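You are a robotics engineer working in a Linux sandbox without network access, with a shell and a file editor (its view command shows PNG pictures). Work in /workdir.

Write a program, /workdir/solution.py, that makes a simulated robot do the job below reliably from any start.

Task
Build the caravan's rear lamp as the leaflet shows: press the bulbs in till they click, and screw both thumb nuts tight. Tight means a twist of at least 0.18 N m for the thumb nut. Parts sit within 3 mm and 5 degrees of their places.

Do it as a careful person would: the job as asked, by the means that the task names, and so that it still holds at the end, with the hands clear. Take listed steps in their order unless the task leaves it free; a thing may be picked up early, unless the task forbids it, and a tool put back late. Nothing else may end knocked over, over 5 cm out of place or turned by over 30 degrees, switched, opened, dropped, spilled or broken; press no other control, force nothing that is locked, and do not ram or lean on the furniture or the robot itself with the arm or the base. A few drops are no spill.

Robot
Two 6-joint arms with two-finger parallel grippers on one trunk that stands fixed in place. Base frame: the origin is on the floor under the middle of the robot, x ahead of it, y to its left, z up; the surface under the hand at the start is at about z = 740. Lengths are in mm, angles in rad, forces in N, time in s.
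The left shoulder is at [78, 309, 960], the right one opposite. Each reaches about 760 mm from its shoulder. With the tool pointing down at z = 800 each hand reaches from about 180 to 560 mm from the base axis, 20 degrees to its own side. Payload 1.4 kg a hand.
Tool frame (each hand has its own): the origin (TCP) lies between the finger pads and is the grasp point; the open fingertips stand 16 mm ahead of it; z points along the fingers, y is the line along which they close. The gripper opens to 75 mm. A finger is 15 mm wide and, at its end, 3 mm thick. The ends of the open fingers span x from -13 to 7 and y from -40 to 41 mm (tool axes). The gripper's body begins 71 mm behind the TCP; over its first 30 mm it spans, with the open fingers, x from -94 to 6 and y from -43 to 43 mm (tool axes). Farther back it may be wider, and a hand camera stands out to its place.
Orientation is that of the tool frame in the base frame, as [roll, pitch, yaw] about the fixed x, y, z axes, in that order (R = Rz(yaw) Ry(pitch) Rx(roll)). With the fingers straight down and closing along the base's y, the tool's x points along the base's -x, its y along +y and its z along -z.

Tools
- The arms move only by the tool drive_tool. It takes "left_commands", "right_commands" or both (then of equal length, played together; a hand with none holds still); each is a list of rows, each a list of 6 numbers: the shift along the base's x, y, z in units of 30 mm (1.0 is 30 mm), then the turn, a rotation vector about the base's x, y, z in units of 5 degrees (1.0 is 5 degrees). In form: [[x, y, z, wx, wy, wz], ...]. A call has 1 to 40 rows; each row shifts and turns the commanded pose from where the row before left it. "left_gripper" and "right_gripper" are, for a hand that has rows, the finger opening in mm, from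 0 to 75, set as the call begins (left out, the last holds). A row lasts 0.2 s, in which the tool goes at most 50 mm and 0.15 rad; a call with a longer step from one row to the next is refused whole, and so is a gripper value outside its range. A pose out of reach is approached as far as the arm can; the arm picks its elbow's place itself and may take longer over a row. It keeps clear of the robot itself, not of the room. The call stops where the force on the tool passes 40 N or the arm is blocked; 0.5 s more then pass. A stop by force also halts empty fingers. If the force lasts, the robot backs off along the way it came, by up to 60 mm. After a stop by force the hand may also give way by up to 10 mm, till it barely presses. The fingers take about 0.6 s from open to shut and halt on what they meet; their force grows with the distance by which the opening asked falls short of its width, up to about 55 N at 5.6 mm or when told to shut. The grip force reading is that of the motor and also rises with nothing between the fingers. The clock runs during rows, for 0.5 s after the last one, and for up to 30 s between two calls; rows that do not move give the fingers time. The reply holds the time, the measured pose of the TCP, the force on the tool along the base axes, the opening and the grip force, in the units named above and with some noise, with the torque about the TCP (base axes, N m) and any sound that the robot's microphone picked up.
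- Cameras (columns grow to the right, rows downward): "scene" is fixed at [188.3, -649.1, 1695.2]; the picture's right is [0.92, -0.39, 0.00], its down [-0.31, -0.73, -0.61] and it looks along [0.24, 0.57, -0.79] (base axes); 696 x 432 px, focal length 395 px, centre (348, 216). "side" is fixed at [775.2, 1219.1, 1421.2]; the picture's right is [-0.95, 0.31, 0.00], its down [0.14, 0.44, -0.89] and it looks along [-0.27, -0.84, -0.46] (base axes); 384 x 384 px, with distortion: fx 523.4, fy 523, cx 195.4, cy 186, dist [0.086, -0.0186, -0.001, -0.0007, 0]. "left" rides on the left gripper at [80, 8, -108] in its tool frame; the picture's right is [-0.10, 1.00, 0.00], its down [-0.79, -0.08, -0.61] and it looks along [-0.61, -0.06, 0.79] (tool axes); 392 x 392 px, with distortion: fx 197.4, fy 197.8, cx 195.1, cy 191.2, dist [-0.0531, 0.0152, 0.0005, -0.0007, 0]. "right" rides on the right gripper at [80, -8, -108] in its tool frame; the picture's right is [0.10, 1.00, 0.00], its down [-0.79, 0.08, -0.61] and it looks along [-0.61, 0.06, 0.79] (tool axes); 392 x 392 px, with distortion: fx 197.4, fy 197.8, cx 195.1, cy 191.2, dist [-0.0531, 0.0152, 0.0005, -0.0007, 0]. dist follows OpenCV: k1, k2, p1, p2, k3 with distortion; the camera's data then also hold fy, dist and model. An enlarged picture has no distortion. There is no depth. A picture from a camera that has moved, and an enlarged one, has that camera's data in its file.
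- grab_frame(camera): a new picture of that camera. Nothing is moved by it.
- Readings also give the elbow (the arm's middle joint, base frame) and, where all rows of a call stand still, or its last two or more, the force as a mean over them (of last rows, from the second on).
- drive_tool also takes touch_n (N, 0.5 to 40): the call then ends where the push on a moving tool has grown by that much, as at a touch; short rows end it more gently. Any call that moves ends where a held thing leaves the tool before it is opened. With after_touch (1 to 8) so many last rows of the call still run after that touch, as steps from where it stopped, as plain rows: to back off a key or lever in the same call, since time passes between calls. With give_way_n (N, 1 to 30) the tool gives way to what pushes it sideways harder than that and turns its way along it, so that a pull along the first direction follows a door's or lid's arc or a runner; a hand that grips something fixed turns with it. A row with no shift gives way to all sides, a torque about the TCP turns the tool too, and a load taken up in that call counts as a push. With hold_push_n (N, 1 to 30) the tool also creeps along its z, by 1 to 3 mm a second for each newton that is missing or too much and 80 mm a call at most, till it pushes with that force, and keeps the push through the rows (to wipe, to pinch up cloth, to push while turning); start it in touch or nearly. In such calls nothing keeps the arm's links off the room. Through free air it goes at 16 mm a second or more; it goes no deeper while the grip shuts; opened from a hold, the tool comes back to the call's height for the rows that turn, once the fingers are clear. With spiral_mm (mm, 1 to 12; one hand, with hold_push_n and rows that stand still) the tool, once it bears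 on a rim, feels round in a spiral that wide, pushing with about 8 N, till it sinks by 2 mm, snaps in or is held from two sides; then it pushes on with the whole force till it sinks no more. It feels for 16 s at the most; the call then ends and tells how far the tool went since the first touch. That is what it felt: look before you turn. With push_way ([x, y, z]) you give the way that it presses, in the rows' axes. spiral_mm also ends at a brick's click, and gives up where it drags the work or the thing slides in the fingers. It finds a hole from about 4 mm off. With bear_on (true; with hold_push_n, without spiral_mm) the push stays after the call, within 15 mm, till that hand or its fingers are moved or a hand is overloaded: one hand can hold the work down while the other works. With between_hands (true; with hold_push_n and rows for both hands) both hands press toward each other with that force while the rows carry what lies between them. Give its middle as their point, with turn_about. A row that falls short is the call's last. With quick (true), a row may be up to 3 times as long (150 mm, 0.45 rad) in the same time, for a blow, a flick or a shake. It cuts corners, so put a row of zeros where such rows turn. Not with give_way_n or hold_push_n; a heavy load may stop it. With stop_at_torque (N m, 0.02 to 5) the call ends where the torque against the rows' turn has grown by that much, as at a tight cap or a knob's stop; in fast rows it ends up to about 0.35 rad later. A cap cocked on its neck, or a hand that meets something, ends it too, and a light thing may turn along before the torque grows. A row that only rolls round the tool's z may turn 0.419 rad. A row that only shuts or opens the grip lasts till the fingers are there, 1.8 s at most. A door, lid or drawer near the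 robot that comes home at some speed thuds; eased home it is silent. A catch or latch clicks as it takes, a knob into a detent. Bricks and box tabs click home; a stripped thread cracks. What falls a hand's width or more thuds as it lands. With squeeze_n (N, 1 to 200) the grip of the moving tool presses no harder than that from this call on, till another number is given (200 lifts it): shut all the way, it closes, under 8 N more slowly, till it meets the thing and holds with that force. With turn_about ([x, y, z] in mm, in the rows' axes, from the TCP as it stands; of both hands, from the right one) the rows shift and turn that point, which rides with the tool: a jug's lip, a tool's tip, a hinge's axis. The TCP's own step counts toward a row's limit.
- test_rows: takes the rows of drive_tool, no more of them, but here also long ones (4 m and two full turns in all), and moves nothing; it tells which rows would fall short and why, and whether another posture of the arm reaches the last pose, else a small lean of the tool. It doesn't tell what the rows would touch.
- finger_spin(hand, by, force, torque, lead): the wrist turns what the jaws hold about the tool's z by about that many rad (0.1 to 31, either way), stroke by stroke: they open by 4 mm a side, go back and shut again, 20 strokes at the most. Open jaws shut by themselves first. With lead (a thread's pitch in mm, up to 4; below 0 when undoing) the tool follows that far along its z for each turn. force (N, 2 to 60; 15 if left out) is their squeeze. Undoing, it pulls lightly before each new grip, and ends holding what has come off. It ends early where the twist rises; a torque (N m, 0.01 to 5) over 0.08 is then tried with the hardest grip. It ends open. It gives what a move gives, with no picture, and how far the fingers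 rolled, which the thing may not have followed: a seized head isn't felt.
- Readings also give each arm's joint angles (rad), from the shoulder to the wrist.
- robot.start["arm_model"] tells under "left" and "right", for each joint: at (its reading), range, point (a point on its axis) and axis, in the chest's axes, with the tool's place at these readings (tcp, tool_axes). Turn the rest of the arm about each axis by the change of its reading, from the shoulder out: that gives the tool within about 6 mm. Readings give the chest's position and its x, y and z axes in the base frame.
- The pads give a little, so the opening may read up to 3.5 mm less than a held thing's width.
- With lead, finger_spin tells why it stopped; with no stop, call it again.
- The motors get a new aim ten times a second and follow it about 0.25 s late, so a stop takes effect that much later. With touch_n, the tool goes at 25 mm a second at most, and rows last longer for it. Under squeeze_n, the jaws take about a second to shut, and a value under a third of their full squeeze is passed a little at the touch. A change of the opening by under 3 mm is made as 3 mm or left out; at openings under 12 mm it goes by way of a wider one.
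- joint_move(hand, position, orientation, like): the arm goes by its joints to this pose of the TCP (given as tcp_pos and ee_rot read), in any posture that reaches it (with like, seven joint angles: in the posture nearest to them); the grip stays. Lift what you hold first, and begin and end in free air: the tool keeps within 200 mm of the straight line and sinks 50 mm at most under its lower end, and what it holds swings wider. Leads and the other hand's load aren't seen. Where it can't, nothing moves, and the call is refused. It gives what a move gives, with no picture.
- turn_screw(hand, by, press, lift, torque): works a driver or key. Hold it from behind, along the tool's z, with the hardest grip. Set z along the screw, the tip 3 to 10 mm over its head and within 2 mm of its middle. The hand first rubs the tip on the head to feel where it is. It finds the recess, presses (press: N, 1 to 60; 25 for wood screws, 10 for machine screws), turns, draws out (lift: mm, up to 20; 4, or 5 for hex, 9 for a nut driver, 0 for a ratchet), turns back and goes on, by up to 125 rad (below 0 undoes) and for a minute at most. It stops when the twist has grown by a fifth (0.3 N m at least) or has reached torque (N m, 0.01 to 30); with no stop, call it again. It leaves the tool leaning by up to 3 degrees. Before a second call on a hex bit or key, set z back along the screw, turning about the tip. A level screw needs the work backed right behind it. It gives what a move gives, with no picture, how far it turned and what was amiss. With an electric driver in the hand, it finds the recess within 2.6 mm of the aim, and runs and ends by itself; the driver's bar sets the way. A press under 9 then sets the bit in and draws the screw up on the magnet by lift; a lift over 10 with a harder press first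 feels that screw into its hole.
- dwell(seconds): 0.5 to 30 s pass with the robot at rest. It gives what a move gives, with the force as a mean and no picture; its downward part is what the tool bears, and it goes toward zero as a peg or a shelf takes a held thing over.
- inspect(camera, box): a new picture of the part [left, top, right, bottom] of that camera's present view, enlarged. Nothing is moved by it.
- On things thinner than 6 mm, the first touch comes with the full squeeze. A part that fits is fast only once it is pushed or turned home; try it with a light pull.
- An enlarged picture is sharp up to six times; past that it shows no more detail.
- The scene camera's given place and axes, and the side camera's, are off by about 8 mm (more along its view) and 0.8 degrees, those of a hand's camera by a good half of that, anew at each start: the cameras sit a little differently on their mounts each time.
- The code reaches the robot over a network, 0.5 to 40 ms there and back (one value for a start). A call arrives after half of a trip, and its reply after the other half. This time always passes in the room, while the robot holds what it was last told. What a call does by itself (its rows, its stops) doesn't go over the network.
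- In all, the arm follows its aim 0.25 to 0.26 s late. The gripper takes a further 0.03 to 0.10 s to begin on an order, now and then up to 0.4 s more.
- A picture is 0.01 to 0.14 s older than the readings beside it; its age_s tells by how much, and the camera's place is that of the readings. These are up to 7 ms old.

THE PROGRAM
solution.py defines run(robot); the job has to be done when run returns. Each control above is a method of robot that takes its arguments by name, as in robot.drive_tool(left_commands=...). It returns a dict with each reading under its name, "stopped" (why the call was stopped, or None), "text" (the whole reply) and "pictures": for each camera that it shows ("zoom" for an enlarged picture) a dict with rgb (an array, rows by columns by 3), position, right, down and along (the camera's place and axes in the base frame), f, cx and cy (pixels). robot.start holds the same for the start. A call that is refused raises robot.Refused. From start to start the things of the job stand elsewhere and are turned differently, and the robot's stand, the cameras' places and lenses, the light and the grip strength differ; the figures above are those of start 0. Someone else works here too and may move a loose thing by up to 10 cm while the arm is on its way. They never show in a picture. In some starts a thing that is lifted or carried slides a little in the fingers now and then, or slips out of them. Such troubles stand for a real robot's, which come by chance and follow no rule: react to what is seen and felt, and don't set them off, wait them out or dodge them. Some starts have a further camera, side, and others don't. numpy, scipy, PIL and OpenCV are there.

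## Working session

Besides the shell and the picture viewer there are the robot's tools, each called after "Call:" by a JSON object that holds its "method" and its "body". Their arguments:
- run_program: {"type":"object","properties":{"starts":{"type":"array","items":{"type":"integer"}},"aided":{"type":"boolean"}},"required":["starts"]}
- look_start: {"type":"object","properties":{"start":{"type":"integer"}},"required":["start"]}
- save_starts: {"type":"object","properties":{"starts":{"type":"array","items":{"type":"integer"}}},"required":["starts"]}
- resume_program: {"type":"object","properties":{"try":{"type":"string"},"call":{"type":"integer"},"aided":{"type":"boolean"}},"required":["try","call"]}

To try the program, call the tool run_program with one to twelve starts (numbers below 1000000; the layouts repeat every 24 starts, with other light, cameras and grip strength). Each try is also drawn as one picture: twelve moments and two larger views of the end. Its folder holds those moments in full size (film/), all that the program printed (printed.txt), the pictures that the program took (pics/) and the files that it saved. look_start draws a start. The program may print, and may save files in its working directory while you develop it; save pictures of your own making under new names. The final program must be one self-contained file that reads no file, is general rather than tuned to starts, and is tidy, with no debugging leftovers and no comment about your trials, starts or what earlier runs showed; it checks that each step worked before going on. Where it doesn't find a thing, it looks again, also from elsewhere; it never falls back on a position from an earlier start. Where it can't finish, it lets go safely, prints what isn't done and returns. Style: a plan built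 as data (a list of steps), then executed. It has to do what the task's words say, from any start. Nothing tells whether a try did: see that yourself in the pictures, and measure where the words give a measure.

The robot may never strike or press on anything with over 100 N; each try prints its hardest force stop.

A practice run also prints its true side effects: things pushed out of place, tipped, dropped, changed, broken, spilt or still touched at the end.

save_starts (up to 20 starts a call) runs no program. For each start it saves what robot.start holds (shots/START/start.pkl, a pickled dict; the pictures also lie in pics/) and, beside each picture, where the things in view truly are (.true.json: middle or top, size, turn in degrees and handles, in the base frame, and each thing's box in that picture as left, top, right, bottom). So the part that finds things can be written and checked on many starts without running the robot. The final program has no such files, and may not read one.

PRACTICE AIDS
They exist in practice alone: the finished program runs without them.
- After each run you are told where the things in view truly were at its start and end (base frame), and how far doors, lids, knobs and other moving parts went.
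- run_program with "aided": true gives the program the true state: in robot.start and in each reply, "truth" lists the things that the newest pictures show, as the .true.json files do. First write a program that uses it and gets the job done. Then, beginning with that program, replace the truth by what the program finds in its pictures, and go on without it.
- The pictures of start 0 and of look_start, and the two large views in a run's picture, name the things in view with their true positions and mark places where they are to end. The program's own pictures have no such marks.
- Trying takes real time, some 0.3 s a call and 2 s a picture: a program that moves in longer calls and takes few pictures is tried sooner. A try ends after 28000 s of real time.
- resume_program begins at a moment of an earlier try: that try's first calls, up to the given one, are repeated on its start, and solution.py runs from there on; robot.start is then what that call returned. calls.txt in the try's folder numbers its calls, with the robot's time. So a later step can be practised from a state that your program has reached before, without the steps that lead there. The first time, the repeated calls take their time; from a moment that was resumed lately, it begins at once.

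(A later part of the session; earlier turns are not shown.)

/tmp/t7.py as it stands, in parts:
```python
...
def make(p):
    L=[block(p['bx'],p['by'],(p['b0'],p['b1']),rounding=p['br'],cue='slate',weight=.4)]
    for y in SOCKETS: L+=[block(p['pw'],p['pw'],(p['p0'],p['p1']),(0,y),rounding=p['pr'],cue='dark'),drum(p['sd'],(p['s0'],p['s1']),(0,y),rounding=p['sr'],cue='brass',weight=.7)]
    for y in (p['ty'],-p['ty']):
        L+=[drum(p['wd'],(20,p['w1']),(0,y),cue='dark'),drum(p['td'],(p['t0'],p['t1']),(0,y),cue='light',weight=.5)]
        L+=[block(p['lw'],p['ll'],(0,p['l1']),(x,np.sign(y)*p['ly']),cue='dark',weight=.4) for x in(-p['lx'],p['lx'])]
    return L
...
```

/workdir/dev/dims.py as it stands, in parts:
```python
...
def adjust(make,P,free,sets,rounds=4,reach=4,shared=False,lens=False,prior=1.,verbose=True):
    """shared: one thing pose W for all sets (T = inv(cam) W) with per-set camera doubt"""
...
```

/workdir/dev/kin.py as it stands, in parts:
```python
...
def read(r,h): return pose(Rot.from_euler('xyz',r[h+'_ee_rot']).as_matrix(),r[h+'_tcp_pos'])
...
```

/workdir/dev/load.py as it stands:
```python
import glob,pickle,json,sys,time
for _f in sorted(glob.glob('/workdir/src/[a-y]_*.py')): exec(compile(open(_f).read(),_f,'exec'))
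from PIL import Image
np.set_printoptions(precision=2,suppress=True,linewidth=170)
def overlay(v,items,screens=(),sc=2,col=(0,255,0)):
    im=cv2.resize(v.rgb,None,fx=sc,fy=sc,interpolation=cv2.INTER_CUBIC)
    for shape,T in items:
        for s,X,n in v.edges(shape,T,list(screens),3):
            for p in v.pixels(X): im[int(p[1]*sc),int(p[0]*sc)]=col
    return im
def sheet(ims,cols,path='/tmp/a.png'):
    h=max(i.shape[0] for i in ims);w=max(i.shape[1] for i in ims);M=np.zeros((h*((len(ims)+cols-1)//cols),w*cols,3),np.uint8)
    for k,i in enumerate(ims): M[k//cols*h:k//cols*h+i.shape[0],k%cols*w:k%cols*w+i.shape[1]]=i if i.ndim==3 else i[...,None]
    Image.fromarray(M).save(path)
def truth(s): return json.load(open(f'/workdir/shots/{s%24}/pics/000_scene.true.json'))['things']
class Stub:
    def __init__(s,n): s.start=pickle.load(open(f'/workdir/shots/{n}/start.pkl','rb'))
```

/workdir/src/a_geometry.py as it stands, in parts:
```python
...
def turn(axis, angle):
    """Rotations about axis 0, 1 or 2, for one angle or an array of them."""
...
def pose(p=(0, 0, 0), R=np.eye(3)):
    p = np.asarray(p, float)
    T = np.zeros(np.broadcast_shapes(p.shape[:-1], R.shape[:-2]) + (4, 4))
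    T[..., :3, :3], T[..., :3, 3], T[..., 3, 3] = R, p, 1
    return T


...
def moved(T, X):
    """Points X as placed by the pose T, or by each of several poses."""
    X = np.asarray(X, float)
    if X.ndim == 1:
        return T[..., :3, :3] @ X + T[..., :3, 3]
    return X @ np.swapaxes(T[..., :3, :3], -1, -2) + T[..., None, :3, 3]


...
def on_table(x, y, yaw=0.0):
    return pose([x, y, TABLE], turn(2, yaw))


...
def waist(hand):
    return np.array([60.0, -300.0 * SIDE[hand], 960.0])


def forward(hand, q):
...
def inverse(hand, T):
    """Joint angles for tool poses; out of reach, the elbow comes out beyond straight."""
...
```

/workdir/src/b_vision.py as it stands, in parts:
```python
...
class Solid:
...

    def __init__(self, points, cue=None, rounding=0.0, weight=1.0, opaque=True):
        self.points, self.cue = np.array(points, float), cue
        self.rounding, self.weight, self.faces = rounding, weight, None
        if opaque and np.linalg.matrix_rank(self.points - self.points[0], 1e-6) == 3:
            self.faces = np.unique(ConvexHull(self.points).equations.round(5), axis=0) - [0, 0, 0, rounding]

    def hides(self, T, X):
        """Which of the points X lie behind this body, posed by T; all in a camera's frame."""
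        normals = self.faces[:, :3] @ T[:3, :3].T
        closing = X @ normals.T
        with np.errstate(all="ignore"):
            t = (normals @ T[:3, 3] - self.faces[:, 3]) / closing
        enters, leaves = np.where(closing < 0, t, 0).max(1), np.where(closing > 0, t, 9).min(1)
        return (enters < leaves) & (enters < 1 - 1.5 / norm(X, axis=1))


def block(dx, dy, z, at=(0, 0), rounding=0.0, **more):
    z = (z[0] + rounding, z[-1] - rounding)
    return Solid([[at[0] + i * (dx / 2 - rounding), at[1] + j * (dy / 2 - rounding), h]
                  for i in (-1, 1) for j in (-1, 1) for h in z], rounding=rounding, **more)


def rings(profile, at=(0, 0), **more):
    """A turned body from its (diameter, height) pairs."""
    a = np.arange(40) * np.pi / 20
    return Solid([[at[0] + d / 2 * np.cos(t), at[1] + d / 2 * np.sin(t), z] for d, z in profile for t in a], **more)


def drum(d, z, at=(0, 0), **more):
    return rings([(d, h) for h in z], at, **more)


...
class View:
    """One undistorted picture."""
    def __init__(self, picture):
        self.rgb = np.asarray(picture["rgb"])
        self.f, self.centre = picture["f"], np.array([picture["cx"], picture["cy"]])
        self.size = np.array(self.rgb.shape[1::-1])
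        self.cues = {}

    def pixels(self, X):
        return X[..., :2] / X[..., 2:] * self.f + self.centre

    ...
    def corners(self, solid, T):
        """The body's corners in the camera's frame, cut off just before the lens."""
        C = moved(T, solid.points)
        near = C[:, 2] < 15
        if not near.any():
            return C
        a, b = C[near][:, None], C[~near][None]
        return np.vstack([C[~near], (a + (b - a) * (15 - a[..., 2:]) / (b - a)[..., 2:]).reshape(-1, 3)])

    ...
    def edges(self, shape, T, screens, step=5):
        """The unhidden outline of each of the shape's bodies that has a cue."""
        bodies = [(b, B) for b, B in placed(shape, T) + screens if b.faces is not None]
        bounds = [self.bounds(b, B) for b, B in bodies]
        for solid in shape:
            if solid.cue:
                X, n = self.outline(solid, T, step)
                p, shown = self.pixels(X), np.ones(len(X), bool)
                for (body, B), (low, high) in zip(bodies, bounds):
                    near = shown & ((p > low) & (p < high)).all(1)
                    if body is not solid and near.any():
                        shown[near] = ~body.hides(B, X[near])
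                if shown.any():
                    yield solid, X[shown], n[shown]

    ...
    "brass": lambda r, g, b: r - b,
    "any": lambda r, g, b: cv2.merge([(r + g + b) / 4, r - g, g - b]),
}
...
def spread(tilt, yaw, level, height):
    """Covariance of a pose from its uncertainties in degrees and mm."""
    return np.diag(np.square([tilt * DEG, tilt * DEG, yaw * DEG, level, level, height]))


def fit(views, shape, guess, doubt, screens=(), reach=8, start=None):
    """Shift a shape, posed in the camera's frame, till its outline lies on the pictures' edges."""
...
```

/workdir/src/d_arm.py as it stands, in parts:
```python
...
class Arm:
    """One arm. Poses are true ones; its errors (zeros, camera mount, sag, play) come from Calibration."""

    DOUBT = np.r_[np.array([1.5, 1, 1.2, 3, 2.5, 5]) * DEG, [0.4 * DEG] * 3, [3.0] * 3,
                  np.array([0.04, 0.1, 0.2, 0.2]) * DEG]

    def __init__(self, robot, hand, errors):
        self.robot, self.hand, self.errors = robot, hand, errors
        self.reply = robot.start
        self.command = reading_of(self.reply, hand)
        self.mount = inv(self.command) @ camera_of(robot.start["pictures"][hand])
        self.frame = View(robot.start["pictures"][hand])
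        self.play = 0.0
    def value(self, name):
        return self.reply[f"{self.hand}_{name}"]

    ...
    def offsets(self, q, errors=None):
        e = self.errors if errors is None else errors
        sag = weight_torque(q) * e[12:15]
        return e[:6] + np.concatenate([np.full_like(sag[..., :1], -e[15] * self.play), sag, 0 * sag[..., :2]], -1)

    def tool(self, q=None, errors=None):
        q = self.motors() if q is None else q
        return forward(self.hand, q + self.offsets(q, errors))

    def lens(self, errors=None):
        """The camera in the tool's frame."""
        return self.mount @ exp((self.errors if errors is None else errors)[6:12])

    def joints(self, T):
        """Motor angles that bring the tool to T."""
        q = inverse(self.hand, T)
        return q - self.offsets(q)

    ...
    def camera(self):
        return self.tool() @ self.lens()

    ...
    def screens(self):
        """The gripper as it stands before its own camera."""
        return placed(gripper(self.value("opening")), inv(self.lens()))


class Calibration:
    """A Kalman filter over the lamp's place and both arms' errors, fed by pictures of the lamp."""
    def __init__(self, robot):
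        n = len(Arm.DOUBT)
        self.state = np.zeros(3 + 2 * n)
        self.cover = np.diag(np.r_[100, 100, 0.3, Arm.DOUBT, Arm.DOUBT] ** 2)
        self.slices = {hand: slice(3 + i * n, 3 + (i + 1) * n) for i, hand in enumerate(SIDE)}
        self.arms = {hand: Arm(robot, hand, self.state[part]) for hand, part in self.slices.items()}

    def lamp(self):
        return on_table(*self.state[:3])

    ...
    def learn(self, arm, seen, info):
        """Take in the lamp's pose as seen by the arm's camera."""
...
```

```bash
cd /workdir && ls runs/008_start0/pics | head -8; cat >> /tmp/t5.py <<'E'
    if s==0:
        for l,q,row in zip(L,Q,R): print(np.round(q/DEG).astype(int),row,round(l['share'],2),(np.array(l['r'][h+'_joint angles'])[[1,3,4]]-q[1:4])*1e3)
E
python /tmp/t5.py | head -30; python - <<'E'
import json,glob,numpy as np
F=sorted(glob.glob('/workdir/runs/008_start0/pics/*zoom.json'))[:39]
P=np.array([json.load(open(f))['position'] for f in F]).reshape(-1,3,3)
print(np.abs(P-P[:,:1]).max((1,2)))
E
```

```text
000_left.json
000_left.png
000_right.json
000_right.png
000_scene.json
000_scene.png
000_side.json
000_side.png
0 right chi 8.25 rms [0.43 0.4  0.24 1.19 1.42 0.97] e [ 0.   -1.13  0.14 -0.68  1.11  6.72  0.08  0.1   0.33  0.07] play [ 0. -0.  0.  0.  0. -0.]
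0 right chi 6.28 rms [0.29 0.39 0.23 0.93 1.34 0.91] e [ 0.   -1.34  0.19 -0.81  1.1   6.77  0.1   0.1   0.33  0.13] play [ 0.13 -0.07  0.03  0.05  0.32 -0.05]
[40 15 83 59  0  0] [ 0.29 -0.29 -0.02  0.95  1.95  0.42] 0.97 [ 0.26  2.01 -1.89]
[45 14 83 78  0  0] [ 0.52 -0.19  0.19  0.6   2.01  2.17] 0.97 [ 0.38 -0.46  0.47]
[ 5 14 84 59  1  0] [ 0.06 -0.24  0.06 -0.23  0.82 -1.  ] 0.97 [ 1.02 -0.36  1.74]
[45 31 73 45  4 18] [ 0.14 -0.29 -0.3   1.52  1.35  0.25] 0.97 [ 1.36 -2.11  1.19]
[ -5   8 130  17 -45 -94] [ 0.08 -0.13  0.12 -0.3   0.09 -0.16] 0.84 [-0.33  0.59 -2.48]
[ 47   2 141   3  34 101] [-0.08 -0.2  -0.41  0.2  -1.5   0.7 ] 0.97 [ 1.28 -1.22  0.18]
[ -6  53  58  75 -52 -69] [ 0.06 -0.01 -0.42 -1.94 -0.17 -0.77] 0.81 [ 1.76 -4.15  5.2 ]
[ 45  14 125   0  16 -64] [ 0.18 -0.14 -0.38 -0.16  0.99  0.14] 0.97 [-0.77  1.3   0.6 ]
[ 63  59  40  77  47 101] [-0.06 -0.73  0.    1.91 -2.04  1.27] 0.96 [ 1.46 -1.35  0.23]
[ 69  62  35  72  40 -65] [ 0.7   1.03 -0.01  0.02  2.31  1.26] 0.98 [ 2.03 -2.53  2.69]
[-16  23 104  40 -35  42] [-0.26  0.03  0.04  0.15  0.48 -0.51] 0.98 [ 0.55  0.08 -0.12]
[  5  -4 146   0 -20  56] [-0.31  0.25  0.27 -0.16  0.17 -0.55] 0.95 [ 0.1   1.7  -1.45]
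[  22   20   93   56  -19 -105] [ 0.12  0.16  0.08 -0.18  0.24 -0.04] 0.95 [-1.4   1.09 -0.08]
0 left chi 3.31 rms [0.19 0.2  0.15 0.91 1.09 0.94] e [ 0.   -0.38  0.13 -0.28 -0.17  4.98  0.06  0.    0.28  0.1 ] play [-0. -0.  0.  0. -0. -0.]
0 left chi 2.68 rms [0.19 0.18 0.13 0.9  0.92 0.91] e [-0.   -0.31 -0.27 -0.3  -0.17  4.95  0.05  0.07  0.3   0.06] play [-0.07  0.02  0.13  0.1  -0.04 -0.1 ]
[-40  14  84  59   0   0] [-0.27  0.06  0.12  1.97 -0.86  0.65] 0.97 [-0.13 -0.82  0.37]
[-45  14  83  78   0   0] [-0.45 -0.15 -0.11  1.19 -1.24  2.16] 0.91 [-1.25  1.9  -1.24]
[-5 15 83 59  0  0] [ 0.13 -0.27 -0.13 -0.25 -0.19 -1.18] 0.96 [-0.5   1.88 -1.96]
[-29  13 100  52   8  83] [-0.15  0.18  0.03 -0.59  0.02 -0.02] 0.96 [-1.96  1.7  -2.19]
[-62  66  36  66 -55 -44] [ 0.02 -0.37 -0.09  1.02  0.17  0.02] 0.94 [ 1.39  0.21 -0.29]
[ -51    1  138    3  -29 -108] [ 0.05 -0.03  0.27  0.42  1.14 -0.04] 0.97 [-0.73 -0.34  2.87]
[ -4  66  37  73  44 -43] [ 0.   -0.15  0.11  0.09 -0.4  -0.54] 0.96 [ 1.87 -2.04  2.62]
[  4  26 106  25  27 -73] [ 0.14 -0.06 -0.03  0.55 -0.89 -0.53] 0.94 [-1.05 -0.15 -0.67]
[-15  -9 151  -1  30  96] [-0.09  0.16  0.11  0.53  0.31 -0.54] 0.96 [ 0.77  0.29 -1.04]
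[ -37   24   81   59  -22 -104] [ 0.21 -0.23 -0.09  1.17  1.25 -0.14] 0.97 [ 0.15 -0.39 -0.46]
[-58  55  40  76 -10  77] [-0.01  0.1   0.07 -0.9  -0.48  0.55] 0.97 [-0.63  1.69 -2.14]
[-70  35  91  43 -45  24] [-0.23  0.19  0.24 -0.25 -2.03  1.26] 0.97 [-0.57  0.89  0.46]
[ 3 42 64 76 48 92] [-0.08  0.09  0.03 -0.92  0.63 -1.19] 0.91 [-1.13  3.16 -1.37]
[0.  0.  0.  0.  0.  0.  0.1 0.  0.1 0.  0.  0.1 0. ]
```

```bash
cd /workdir && cat > /tmp/t9.py <<'E'
exec(open('/tmp/t6.py').read().split("def g5")[0])
def chain(h,q,err):
    # err: dict slot-> 6vec applied at slot
    g=lambda k: exp(err[k]) if k in err else np.eye(4)
    T=pose(waist(h))@g(0)@pose(R=turn(2,q[0]))@pose([HUB,0,0])@g(1)@pose(R=turn(1,q[1]))@pose([0,0,UPPER])@g(2)@pose(R=turn(1,q[2]-CRANK))@pose([0,0,FORE])@g(3)@pose(R=turn(1,q[3]+CRANK))@pose([0,0,WRIST])@g(4)@pose(R=turn(0,q[4]))@g(5)@pose(R=turn(2,q[5]))@pose(TCP)
    return T
q=np.random.rand(6); assert np.allclose(chain('left',q,{}),forward('left',q))
def trial(items):
  o=[]
  for arm,L,x0 in sets:
    h=arm.hand
    def res(x):
        out=[];err={}
        for (k,i),v in zip(items,x[19:]): err.setdefault(k,np.zeros(6))[i]=v*(DEG if i<3 else 1)
        for l in L:
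            arm.play=l['play']; e=x[3:19]; q=l['q']
            T=inv(chain(h,q+arm.offsets(q,e),err)@arm.lens(e))@on_table(*x[:3])
            out.append(l['W']@log(inv(T)@l['F']))
        return np.r_[np.concatenate(out),x[3:19]/Arm.DOUBT,x[19:]/5]
    n=len(items); r=least_squares(res,np.r_[x0,np.zeros(n)],x_scale=np.r_[1,1,.01,Arm.DOUBT,[1]*n],max_nfev=6)
    o.append((2*r.cost/len(L)/6,r.x[19:]))
  return o
R=[]
for it in [(0,0),(0,1),(0,5),(1,0),(1,3),(1,4),(2,0),(2,2),(2,5),(3,0),(3,2),(3,5),(4,2),(4,3),(4,5),(5,1),(5,3),(5,4)]:
    o=trial([it]); R.append((sum(a for a,b in o),it,o))
for t,it,o in sorted(R,key=lambda r:r[0])[:6]: print(it,*[f'{a:.2f} {b}' for a,b in o],sep=' | ')
print(*[f'{a:.2f} {b}' for a,b in trial([(0,0),(0,1),(0,5)])],sep=' | ')
E
time python /tmp/t9.py
```

```text
(0, 1) | 1.09 [-1.31] | 1.59 [-0.65] | 1.09 [-0.73] | 1.31 [-0.52]
(0, 0) | 7.77 [-0.24] | 2.04 [0.37] | 2.15 [-0.28] | 2.07 [-0.15]
(5, 4) | 7.25 [2.21] | 2.38 [-1.99] | 2.40 [0.87] | 2.20 [0.23]
(5, 1) | 7.88 [-0.23] | 2.92 [-0.23] | 2.52 [-0.1] | 2.06 [-0.14]
(1, 0) | 8.13 [-0.18] | 3.15 [0.22] | 2.34 [-0.28] | 2.19 [-0.08]
(1, 3) | 8.05 [-2.47] | 3.29 [-0.75] | 2.43 [-2.07] | 2.12 [-1.72]
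0.92 [ 0.04 -1.36 -2.46] | 1.06 [ 0.25 -0.54 -1.38] | 1.01 [-0.04 -0.75 -1.52] | 1.03 [-0.21 -0.58 -1.18]
real	0m16.084s
user	0m15.926s
sys	0m0.093s
```

```bash
cd /workdir && python - <<'E'
p='src/d_arm.py'; s=open(p).read()
s=s.replace('''"""One arm. Poses are true ones; its errors (zeros, camera mount, sag, play) come from Calibration."""''','''"""One arm. Poses are true ones; Calibration finds its errors: zeros, camera, sag, play and footing."""''')
s=s.replace("np.array([0.04, 0.1, 0.2, 0.2]) * DEG]","np.array([0.04, 0.08, 0.25, 0.12, 0.7, 1, 0.1]) * DEG, [2.0] * 3]")
s=s.replace('''        return forward(self.hand, q + self.offsets(q, errors))
''','''        return self.footing(errors) @ forward(self.hand, q + self.offsets(q, errors))

    def footing(self, errors=None):
        hub = pose(waist(self.hand))
        return hub @ exp((self.errors if errors is None else errors)[16:22]) @ inv(hub)
''')
s=s.replace("        q = inverse(self.hand, T)\n        return q - self.offsets(q)","        q = inverse(self.hand, inv(self.footing()) @ T)\n        return q - self.offsets(q - self.offsets(q))")
open(p,'w').write(s)
E
cat >> dev/load.py <<'E'
def recal(run,s,show=False):
    D=pickle.load(open(f'/workdir/runs/{run}/log.pkl','rb')); cal=Calibration(Stub(s)); cal.state[:3]=D['state'][:3]
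    for l in D['log']:
        if l['what']=='lamp':
            arm=cal.arms[l['h']]; arm.reply=l['r']; arm.play=l['play']
            d=log(inv(arm.tool())@cal.lamp()@inv(l['F'])@inv(arm.lens()))
            if show: print(f'{norm(d[:3])/DEG:.2f}/{norm(d[3:]):.1f}',end=' ')
            cal.learn(arm,l['F'],l['info'])
    return D,cal
E
cat > /tmp/t10.py <<'E'
exec(open('/workdir/dev/load.py').read())
for s in(1,0):
    D,cal=recal(f'008_start{s}',s,True); print(); print(cal.state[:3])
    for h,a in cal.arms.items(): print(a.errors[:9]/DEG,a.errors[9:12],a.errors[12:19]/DEG,a.errors[19:]); 
print(np.sqrt(np.diag(cal.cover))[3+9:3+12])
ims=[]
for name in('lamp reflector','light bulb','orange lens','thumb nut'):
    for l in [l for l in D['log'] if l['what']==name][:5]: ims.append(cv2.resize(l['V'][0]['rgb'],(260,260),interpolation=cv2.INTER_AREA))
sheet(ims,5)
E
python /tmp/t10.py
```

```text
4.89/25.0 0.94/5.0 0.43/4.3 0.97/8.6 0.22/1.6 0.21/2.6 0.22/0.3 0.14/0.3 0.13/0.6 0.22/1.6 0.16/1.3 0.35/0.5 0.16/0.5 6.74/21.2 0.30/2.1 0.47/3.7 0.91/3.5 0.36/1.1 0.15/0.9 0.10/0.9 0.52/0.9 0.37/1.1 0.20/1.5 0.07/1.4 0.17/1.1 0.08/0.5 
[500.28  85.86  -0.04]
[-1.59 -0.14  0.43  2.15  1.94  0.82  0.61  0.07  0.02] [  2.2    0.15 -10.99] [ 0.05  0.02  0.36  0.08 -0.07 -0.72 -0.01] [ 1.06  2.86 -1.46]
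[-2.89 -0.53  0.58 -3.8  -2.82  3.41  0.45 -0.29 -0.1 ] [-2.5   1.86 -2.64] [ 0.05 -0.04  0.32  0.08 -0.24 -0.57 -0.02] [-1.06 -2.86 -1.09]
6.82/7.8 2.08/8.9 0.84/4.1 0.24/1.3 0.59/2.1 0.19/0.7 0.29/1.4 0.30/1.1 0.29/1.6 0.20/1.2 0.15/1.3 0.14/0.4 0.13/0.5 5.56/8.0 0.57/2.3 0.22/0.8 0.68/4.2 0.46/3.2 0.35/1.0 0.32/2.2 0.06/1.1 0.34/0.4 0.09/0.9 0.22/0.4 0.25/0.9 0.27/1.0 
[496.3    2.88  -0.  ]
[ 0.17  0.28  0.56 -0.8   0.91  7.09  0.37  0.11  0.08] [ 1.75 -0.48 -0.56] [ 0.05  0.    0.34  0.12  0.04 -1.34 -0.  ] [-0.7  -0.33 -2.29]
[-0.08 -0.05  0.11 -0.25  0.05  4.75  0.22 -0.23 -0.35] [ 3.66  0.56 -4.62] [ 0.05 -0.01  0.33  0.1   0.25 -0.54 -0.  ] [ 0.7   0.33 -1.26]
[0.84 0.3  0.27]
```

View /tmp/a.png

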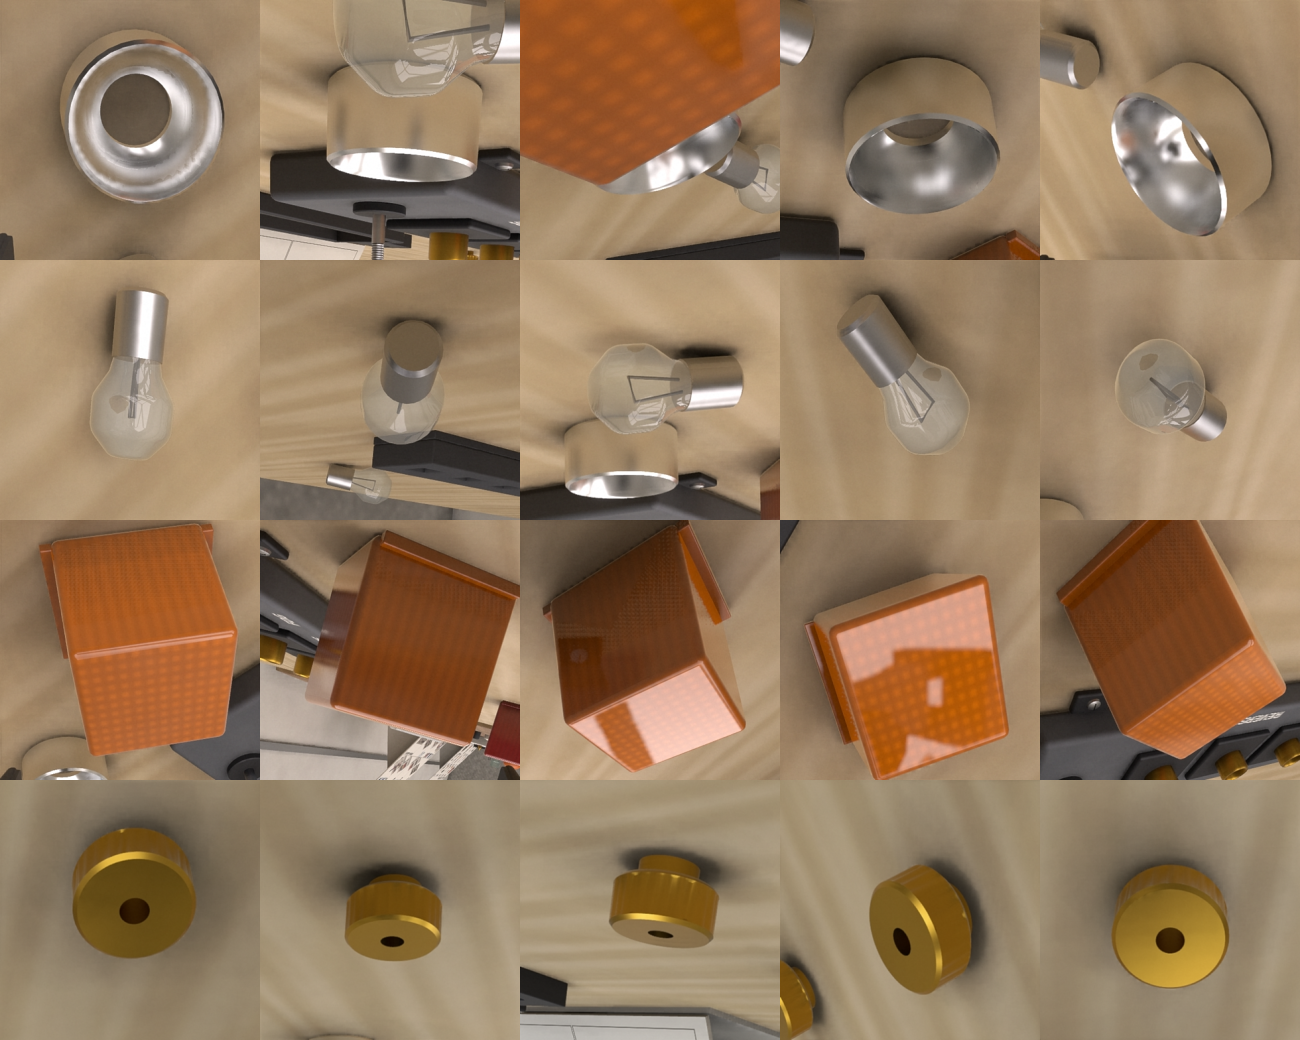

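```bash
cd /workdir && python - <<'E'
p='src/d_arm.py'; s=open(p).read()
s=s.replace("[0.4 * DEG] * 3, [3.0] * 3,","[0.45 * DEG] * 3, 4, 4, 7,")
s=s.replace("np.array([0.04, 0.08, 0.25, 0.12, 0.7, 1, 0.1]) * DEG, [2.0] * 3]","np.array([0.02, 0.04, 0.1, 0.04, 0.5, 0.8, 0.1]) * DEG, 3, 3, 2]\n    USUAL = np.r_[np.zeros(12), np.array([0.05, 0.02, 0.33, 0.09]) * DEG, np.zeros(6)]")
s=s.replace("        n = len(Arm.DOUBT)\n        self.state = np.zeros(3 + 2 * n)","        n = len(Arm.DOUBT)\n        self.state = np.r_[0, 0, 0, Arm.USUAL, Arm.USUAL]")
open(p,'w').write(s)
E
cat > /tmp/t11.py <<'E'
exec(open('/workdir/dev/load.py').read())
ims=[]
for s in(0,1):
    D,cal=recal(f'008_start{s}',s)
    for h,a in cal.arms.items(): print(a.errors[:9]/DEG,a.errors[9:12])
    for l in D['log']:
        if l['what']=='fingers' and l['r'][l['h']+'_opening']<50:
            arm=cal.arms[l['h']]; arm.reply=l['r']; v=View(l['V'][0]); g=arm.value('opening')
            im=np.clip(v.rgb.astype(float)*1.6,0,255).astype(np.uint8)
            for sg in(-1,1):
                for x,z in((-10,16),(5,16),(0,0),(7,0),(-13,0),(7,-20)):
                    p=v.pixels(moved(inv(arm.lens()),[x,sg*g/2,z])); cv2.circle(im,(int(p[0]),int(p[1])),2,(0,255,0) if z==16 else(255,0,0),-1)
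            ims.append(cv2.resize(im,(320,320),interpolation=cv2.INTER_AREA))
sheet(ims,4)
E
python /tmp/t11.py
```

```text
[ 0.19  0.25  0.51 -0.8   0.92  7.06  0.37  0.08  0.11] [ 1.82 -0.5  -0.53]
[-0.06 -0.08 -0.01 -0.24  0.04  4.7   0.22 -0.27 -0.31] [ 3.77  0.59 -4.65]
[-1.41 -0.15  0.39  2.15  1.94  0.8   0.6   0.06  0.03] [  2.23   0.25 -11.11]
[-2.69 -0.56  0.41 -3.79 -2.82  3.44  0.45 -0.27 -0.12] [-2.55  1.88 -2.67]
```

View /tmp/a.png

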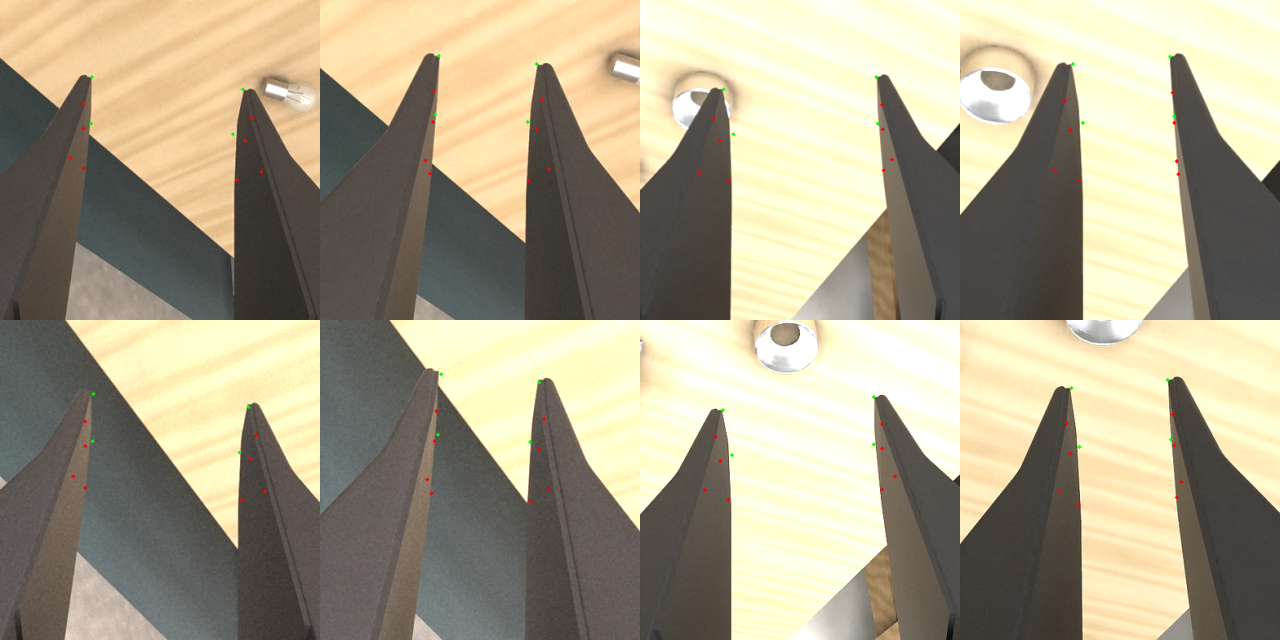

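```bash
cd /workdir && cat > /tmp/t12.py <<'E'
exec(open('/workdir/dev/load.py').read())
D,cal=recal('008_start0',0)
ims=[]
def sm(a): return cv2.resize(a,(240,240),interpolation=cv2.INTER_AREA)
L=lambda n:[l for l in D['log'] if l['what']==n]
for l in L('white lens')[:3]+L('red lens')[:2]: ims.append(sm(l['V'][0]['rgb']))
for i,j in((0,0),(0,1),(0,2),(2,2),(3,2)): ims.append(sm(L('lens frame')[i]['V'][j]['rgb']))
for l in [L('lamp reflector')[3],L('light bulb')[0],L('light bulb')[3],L('white lens')[1],L('orange lens')[3]]:
    a=cv2.GaussianBlur(l['V'][0]['rgb'].astype(np.float32),(0,0),.7); g=100*np.log((a[...,2]+5)/(a[...,0]+5)); ims.append(sm(np.clip((g-np.median(g[:,:20]))*4+80,0,255).astype(np.uint8)))
sheet(ims,5)
E
python /tmp/t12.py
```

```text
(no output)
```

View /tmp/a.png

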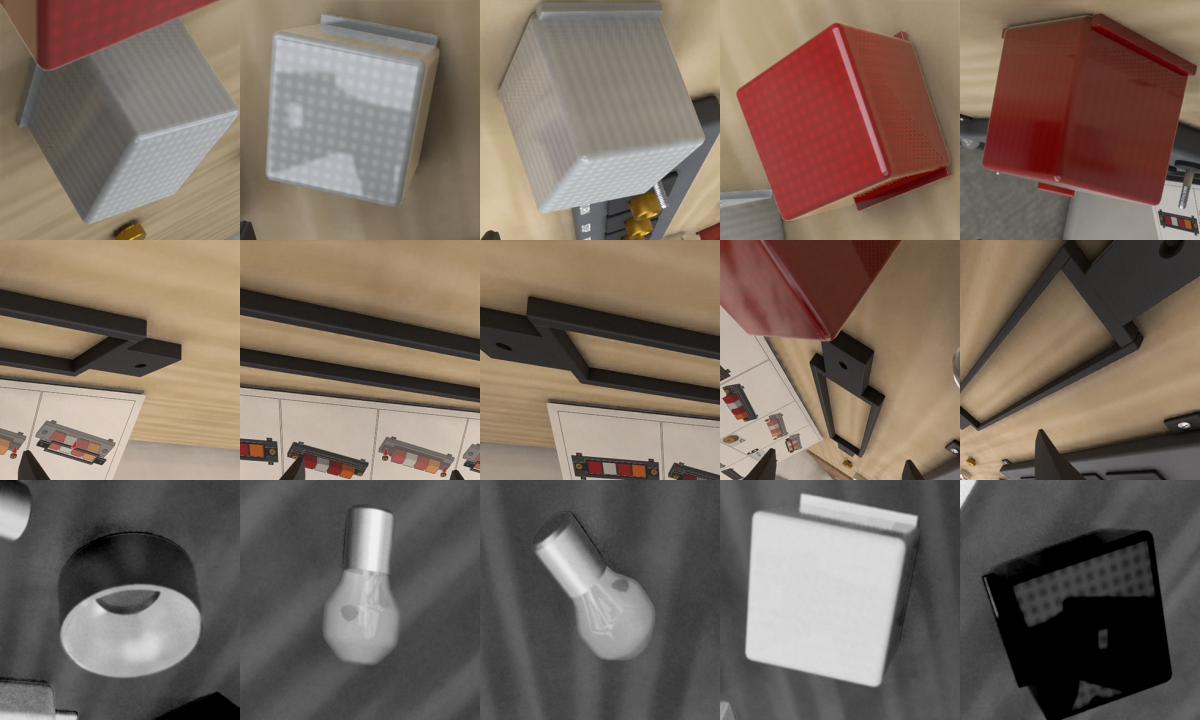

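```bash
cd /workdir && python - <<'E'
p='src/b_vision.py'; s=open(p).read()
s=s.replace('''    "any": lambda''','''    "grey": lambda r, g, b: 80 * np.log((b + 8) / (r + 8)),
    "warm": lambda r, g, b: 80 * np.log((r + 8) / (b + 8)),
    "red": lambda r, g, b: 80 * np.log((r + 8) / (g + 8)),
    "any": lambda''')
open(p,'w').write(s)
E
cat > /tmp/t13.py <<'E'
exec(open('/workdir/dev/load.py').read()); exec(open('/workdir/dev/dims.py').read())
D,cal=recal('008_start0',0)
def mksets(name,place,skip=()):
    S=[]
    for i,l in enumerate([l for l in D['log'] if l['what']==name]):
        if i in skip: continue
        arm=cal.arms[l['h']]; arm.reply=l['r']; arm.play=l['play']; t=l['t']
        S.append(dict(V=[View(v) for v in l['V']],guess=inv(arm.camera())@place(t),doubt=spread(.2,1,2,.4),screens=arm.screens(),cam=arm.camera(),reach=16))
    return S
flat=lambda t:on_table(*t['centre'][:2],t['yaw']*DEG)
ims=[]
def show(make,P,S,n=3):
    W=np.array([(s['cam']@s['T'])[:3,3] for s in S]); print('   world',W.mean(0),W.std(0))
    for s in S[:n]: ims.append(overlay(View(dict(rgb=s['V'][-1].rgb,f=s['V'][-1].f,cx=s['V'][-1].centre[0],cy=s['V'][-1].centre[1])),[(make(P),s['T'])],s['screens'],1)[20:-20,20:-20])
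def refl(p): return [drum(p['d'],(p['h'],),cue='grey'),drum(p['dw'],(0,p['hw']),cue='warm',weight=.3,opaque=False),drum(p['hd'],(p['hz'],),cue='warm',weight=.5)]
S=mksets('lamp reflector',flat,(1,2)); P=adjust(refl,dict(d=46,h=22,dw=46,hw=10,hd=22,hz=2),['d','dw','hd','hz'],S); show(refl,P,S,2)
def nut(p): return [rings([(p['d'],p['z0']),(p['d'],p['z1']),(p['dt'],16)],cue='warm'),drum(p['df'],(0,p['z0']),cue='warm',weight=.5),drum(p['hd'],(16,),cue='dark')]
S=mksets('thumb nut',flat); P=adjust(nut,dict(d=28,z0=5,z1=15,dt=26,df=17,hd=6.5),['d','z0','z1','dt','df','hd'],S); show(nut,P,S,2)
def lens(p): return [block(p['w'],p['w'],(0,p['h']),rounding=p['r'],cue=CUE)]+[block(p['fl'],p['fw'],(0,p['fh']),(0,s*(32-p['fw']/2)),cue=CUE) for s in(-1,1)]
for n,CUE in(('orange lens','red'),('red lens','red'),('white lens','grey')):
    S=mksets(n,flat,(0,) if CUE=='grey' else()); P=adjust(lens,dict(w=56,h=58,r=1.5,fl=56,fw=4,fh=4),['w','h','r','fl','fh'],S); show(lens,P,S,1)
def frame(p): 
    return [block(p['L'],p['rw'],(p['r0'],p['r1']),(0,s*(p['W']-p['rw'])/2),cue='dark') for s in(-1,1)]+[block((p['L']-p['Li'])/2,p['W']-1,(p['r0'],p['r1']),(s*(p['L']+p['Li'])/4,0),cue='dark') for s in(-1,1)]+[block(p['te']-p['ts'],p['tw'],(0,p['th']),(s*(p['te']+p['ts'])/2,0),cue='dark') for s in(-1,1)]
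S=mksets('lens frame',flat); P=dict(L=259,Li=243,W=72,rw=8,r0=0,r1=8,te=178,ts=128,tw=36,th=12); P=adjust(frame,P,list(P),S,5,6); show(frame,P,S[2:],2)
def holder(p): return [block(p['a'],p['b'],(0,p['h']),cue='dark')]
S=mksets('bulb holder',flat); P=dict(a=44,b=136,h=16); P=adjust(holder,P,list(P),S); show(holder,P,S,1)
def bulb(p): return [rings([(p['d0'],p['z0']),(p['d1'],p['z1']),(p['d2'],p['z2']),(p['d3'],p['z3']),(p['d4'],p['z4']),(p['d5'],p['z5'])],cue='grey'),drum(p['bd'],(p['b0'],p['z0']),cue='grey')]
S=mksets('light bulb',lambda t:pose(t['centre'],turn(2,t['yaw']*DEG+YAW)@turn(1,81*DEG))@pose([0,0,10.5]),(1,)) if (YAW:=0)==0 else 0
for s in S[:3]: ims.append(overlay(s['V'][0],[(bulb(dict(d0=15,z0=-14.5,d1=23,z1=-5,d2=25,z2=0,d3=23,z3=5,d4=16,z4=10,d5=6,z5=12.5,bd=15,b0=-33.5)),s['guess'])],[],1)[20:-20,20:-20])
sheet([cv2.resize(i,(300,300),interpolation=cv2.INTER_AREA) for i in ims],5)
E
python /tmp/t13.py
```

```text
med 1.02 share [0.44 0.5  0.4  0.49 0.26] {'d': 45.46, 'dw': 46.03, 'hd': 21.91, 'hz': 3.87} 
   world [ 432.75 -238.58  740.15] [0.82 0.95 0.19]
med 0.23 share [0.94 0.96 0.7  0.92 0.96 0.92 0.86] {'d': 27.84, 'z0': 5.37, 'z1': 14.91, 'dt': 25.82, 'df': 17.37, 'hd': 6.86} 
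   world [583.03 308.74 740.05] [0.82 0.52 0.26]
med 0.23 share [0.88 0.55 0.51 0.57 0.44 0.69 0.91] {'w': 55.26, 'h': 56.94, 'r': 1.62, 'fl': 52.98, 'fh': 2.82} 
   world [ 374.22 -139.59  739.69] [1.31 1.18 0.76]
med 0.35 share [0.68 0.72 0.43 0.63 0.44 0.62 0.8 ] {'w': 55.69, 'h': 57.35, 'r': 2.93, 'fl': 55.63, 'fh': 4.61} 
   world [348.42 256.21 739.73] [1.19 2.13 0.65]
med 0.46 share [0.49 0.43 0.63 0.51 0.23 0.43] {'w': 55.9, 'h': 58.01, 'r': 3.13, 'fl': 53.8, 'fh': 3.37} 
   world [460.22 271.46 739.66] [0.44 0.77 0.35]
med 0.15 share [0.9  0.87 0.84 0.89 0.92 0.92 0.91] {'L': 257.94, 'Li': 242.94, 'W': 70.95, 'rw': 6.5, 'r0': 0.24, 'r1': 11.02, 'te': 176.95, 'ts': 121.7, 'tw': 35.49, 'th': 11.21} 
   world [669.39 -35.41 740.12] [0.41 0.83 0.28]
med 0.08 share [1.   0.95 1.   1.   0.99 0.99 1.  ] {'a': 43.58, 'b': 135.47, 'h': 15.59} 
   world [ 540.72 -403.04  739.97] [0.41 0.5  0.39]
```

View /tmp/a.png

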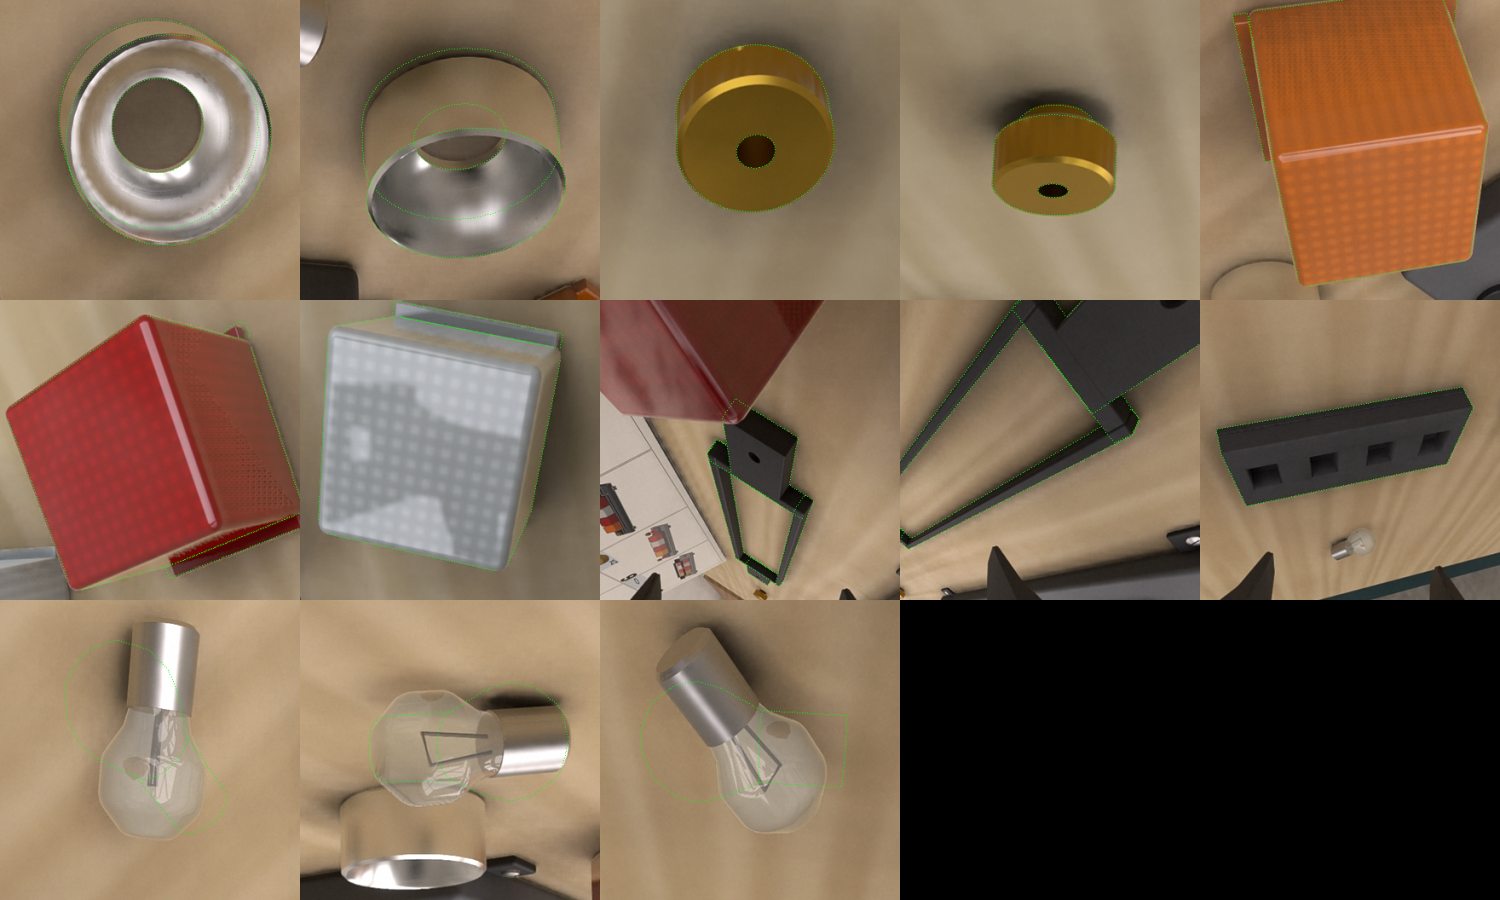

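```bash
cd /workdir && python - <<'E'
p='src/b_vision.py'; s=open(p).read()
s=s.replace('''    def __init__(self, points, cue=None, rounding=0.0, weight=1.0, opaque=True):
        self.points, self.cue = np.array(points, float), cue
        self.rounding, self.weight, self.faces = rounding, weight, None
        if opaque and np.linalg''','''    def __init__(self, points, cue=None, rounding=0.0, weight=1.0, glossy=False):
        self.points, self.cue, self.glossy = np.array(points, float), cue, glossy
        self.rounding, self.weight, self.faces = rounding, weight, None
        if np.linalg''')
s=s.replace('''    def hides(self''','''    def showing(self, T):
        """The corners that show the body's colour: glossy faces seen at a slant mirror the table instead."""
        if not self.glossy:
            return self.points
        eye = inv(T)[:3, 3]
        facing = self.faces[self.faces @ np.r_[eye, 1] > 0.3 * norm(eye - self.points.mean(0))]
        return self.points[(self.points @ facing[:, :3].T + facing[:, 3] + self.rounding > -0.01).any(1)]

    def hides(self''')
s=s.replace("        C = moved(T, solid.points)\n","        C = moved(T, solid.showing(T))\n")
s=s.replace("                    if body is not solid and near.any():","                    if body is not solid and near.any():")
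open(p,'w').write(s)
t=open('/tmp/t13.py').read().split("def refl")[0]+'''
def refl(p): return [drum(p['d'],(p['h'],),cue='grey')]
S=mksets('lamp reflector',flat,(1,2)); P=adjust(refl,dict(d=46,h=22),['d','h'],S); show(refl,P,S,2)
def lens(p): return [block(p['w'],p['w'],(p['z'],p['h']),rounding=p['r'],cue=CUE,glossy=True)]+[block(p['fl'],p['fw'],(0,p['fh']),(0,s*(p['fo']-p['fw']/2)),cue=CUE) for s in(-1,1)]
for n,CUE in(('orange lens','red'),('red lens','red'),('white lens','grey')):
    S=mksets(n,flat,(0,) if CUE=='grey' else()); P=adjust(lens,dict(w=56,h=58,z=0,r=2.5,fl=56,fw=4,fh=4,fo=32),['w','h','z','r','fl','fh','fo'],S); show(lens,P,S[1:],2)
def bulb(p): return [rings([(p['d0'],p['z0']),(p['d1'],p['z1']),(p['d2'],p['z2']),(p['d3'],p['z3']),(p['d4'],p['z4']),(p['d5'],p['z5'])],cue='grey'),drum(p['bd'],(p['b0'],p['z0']),cue='grey')]
P=dict(d0=15,z0=-14.5,d1=23,z1=-5,d2=25,z2=0,d3=23,z3=5,d4=16,z4=10,d5=6,z5=12.5,bd=15,b0=-33.5)
best=[]
for YAW in np.arange(0,360,20)*DEG:
    S=mksets('light bulb',lambda t:pose(t['centre'],turn(2,YAW)@turn(1,81*DEG))@pose([0,0,10.5]),(1,))
    s=S[0]; F=fit(s['V'],bulb(P),s['guess'],spread(10,1,2,2),[],24); best.append((F.share,YAW,s['cam']@F.T))
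W=max(best,key=lambda b:b[0])[2]; yaw=np.arctan2(W[1,2],W[0,2]); print(yaw/DEG)
S=mksets('light bulb',lambda t:pose(W[:2,3].tolist()+[752.5],turn(2,yaw)@turn(1,81*DEG)),(1,))
for s in S: s['doubt']=np.diag(np.square([4*DEG,2*DEG,.1*DEG,.4,2,2]))
P=adjust(bulb,P,['z0','d1','z1','d2','d3','z3','d4','z4','d5','z5','bd','b0'],S,6); show(bulb,P,S,2); print([np.degrees(np.arccos((s['cam']@s['T'])[2,2])).round(1) for s in S])
sheet([cv2.resize(i,(240,240),interpolation=cv2.INTER_AREA) for i in ims],5)
'''
open('/tmp/t14.py','w').write(t)
E
python /tmp/t14.py
```

```text
med 0.55 share [0.43 0.77 0.55 0.67 0.38] {'d': 45.23, 'h': 22.53} 
   world [ 432.53 -238.81  740.12] [1.11 1.37 0.28]
med 0.24 share [0.9  0.62 0.57 0.91 0.5  0.64 0.79] {'w': 55.52, 'h': 56.73, 'z': -0.91, 'r': 2.19, 'fl': 54.83, 'fh': 3.56, 'fo': 31.9} 
   world [ 374.38 -139.33  740.04] [1.36 0.94 0.75]
med 0.32 share [0.6  0.76 0.47 0.58 0.46 0.59 0.81] {'w': 55.15, 'h': 57.2, 'z': 0.34, 'r': 2.29, 'fl': 55.39, 'fh': 4.65, 'fo': 31.7} 
   world [348.23 256.46 739.81] [1.05 2.07 0.51]
med 0.26 share [0.91 0.42 0.63 0.51 0.36 0.73] {'w': 55.72, 'h': 57.97, 'z': -0.09, 'r': 3.23, 'fl': 53.69, 'fh': 3.42, 'fo': 31.68} 
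   world [460.37 271.29 739.92] [0.44 0.55 0.37]
-58.1872457272178
med 0.38 share [0.35 0.53 0.49 0.32 0.5  0.42] {'z0': -13.61, 'd1': 24.55, 'z1': -5.41, 'd2': 24.92, 'd3': 24.16, 'z3': 4.62, 'd4': 13.53, 'z4': 10.7, 'd5': 8.56, 'z5': 11.72, 'bd': 14.69, 'b0': -33.41} 
   world [ 386.12 -312.84  752.68] [0.36 0.74 0.15]
[np.float64(79.2), np.float64(79.9), np.float64(81.9), np.float64(78.7), np.float64(81.7), np.float64(81.0)]
```

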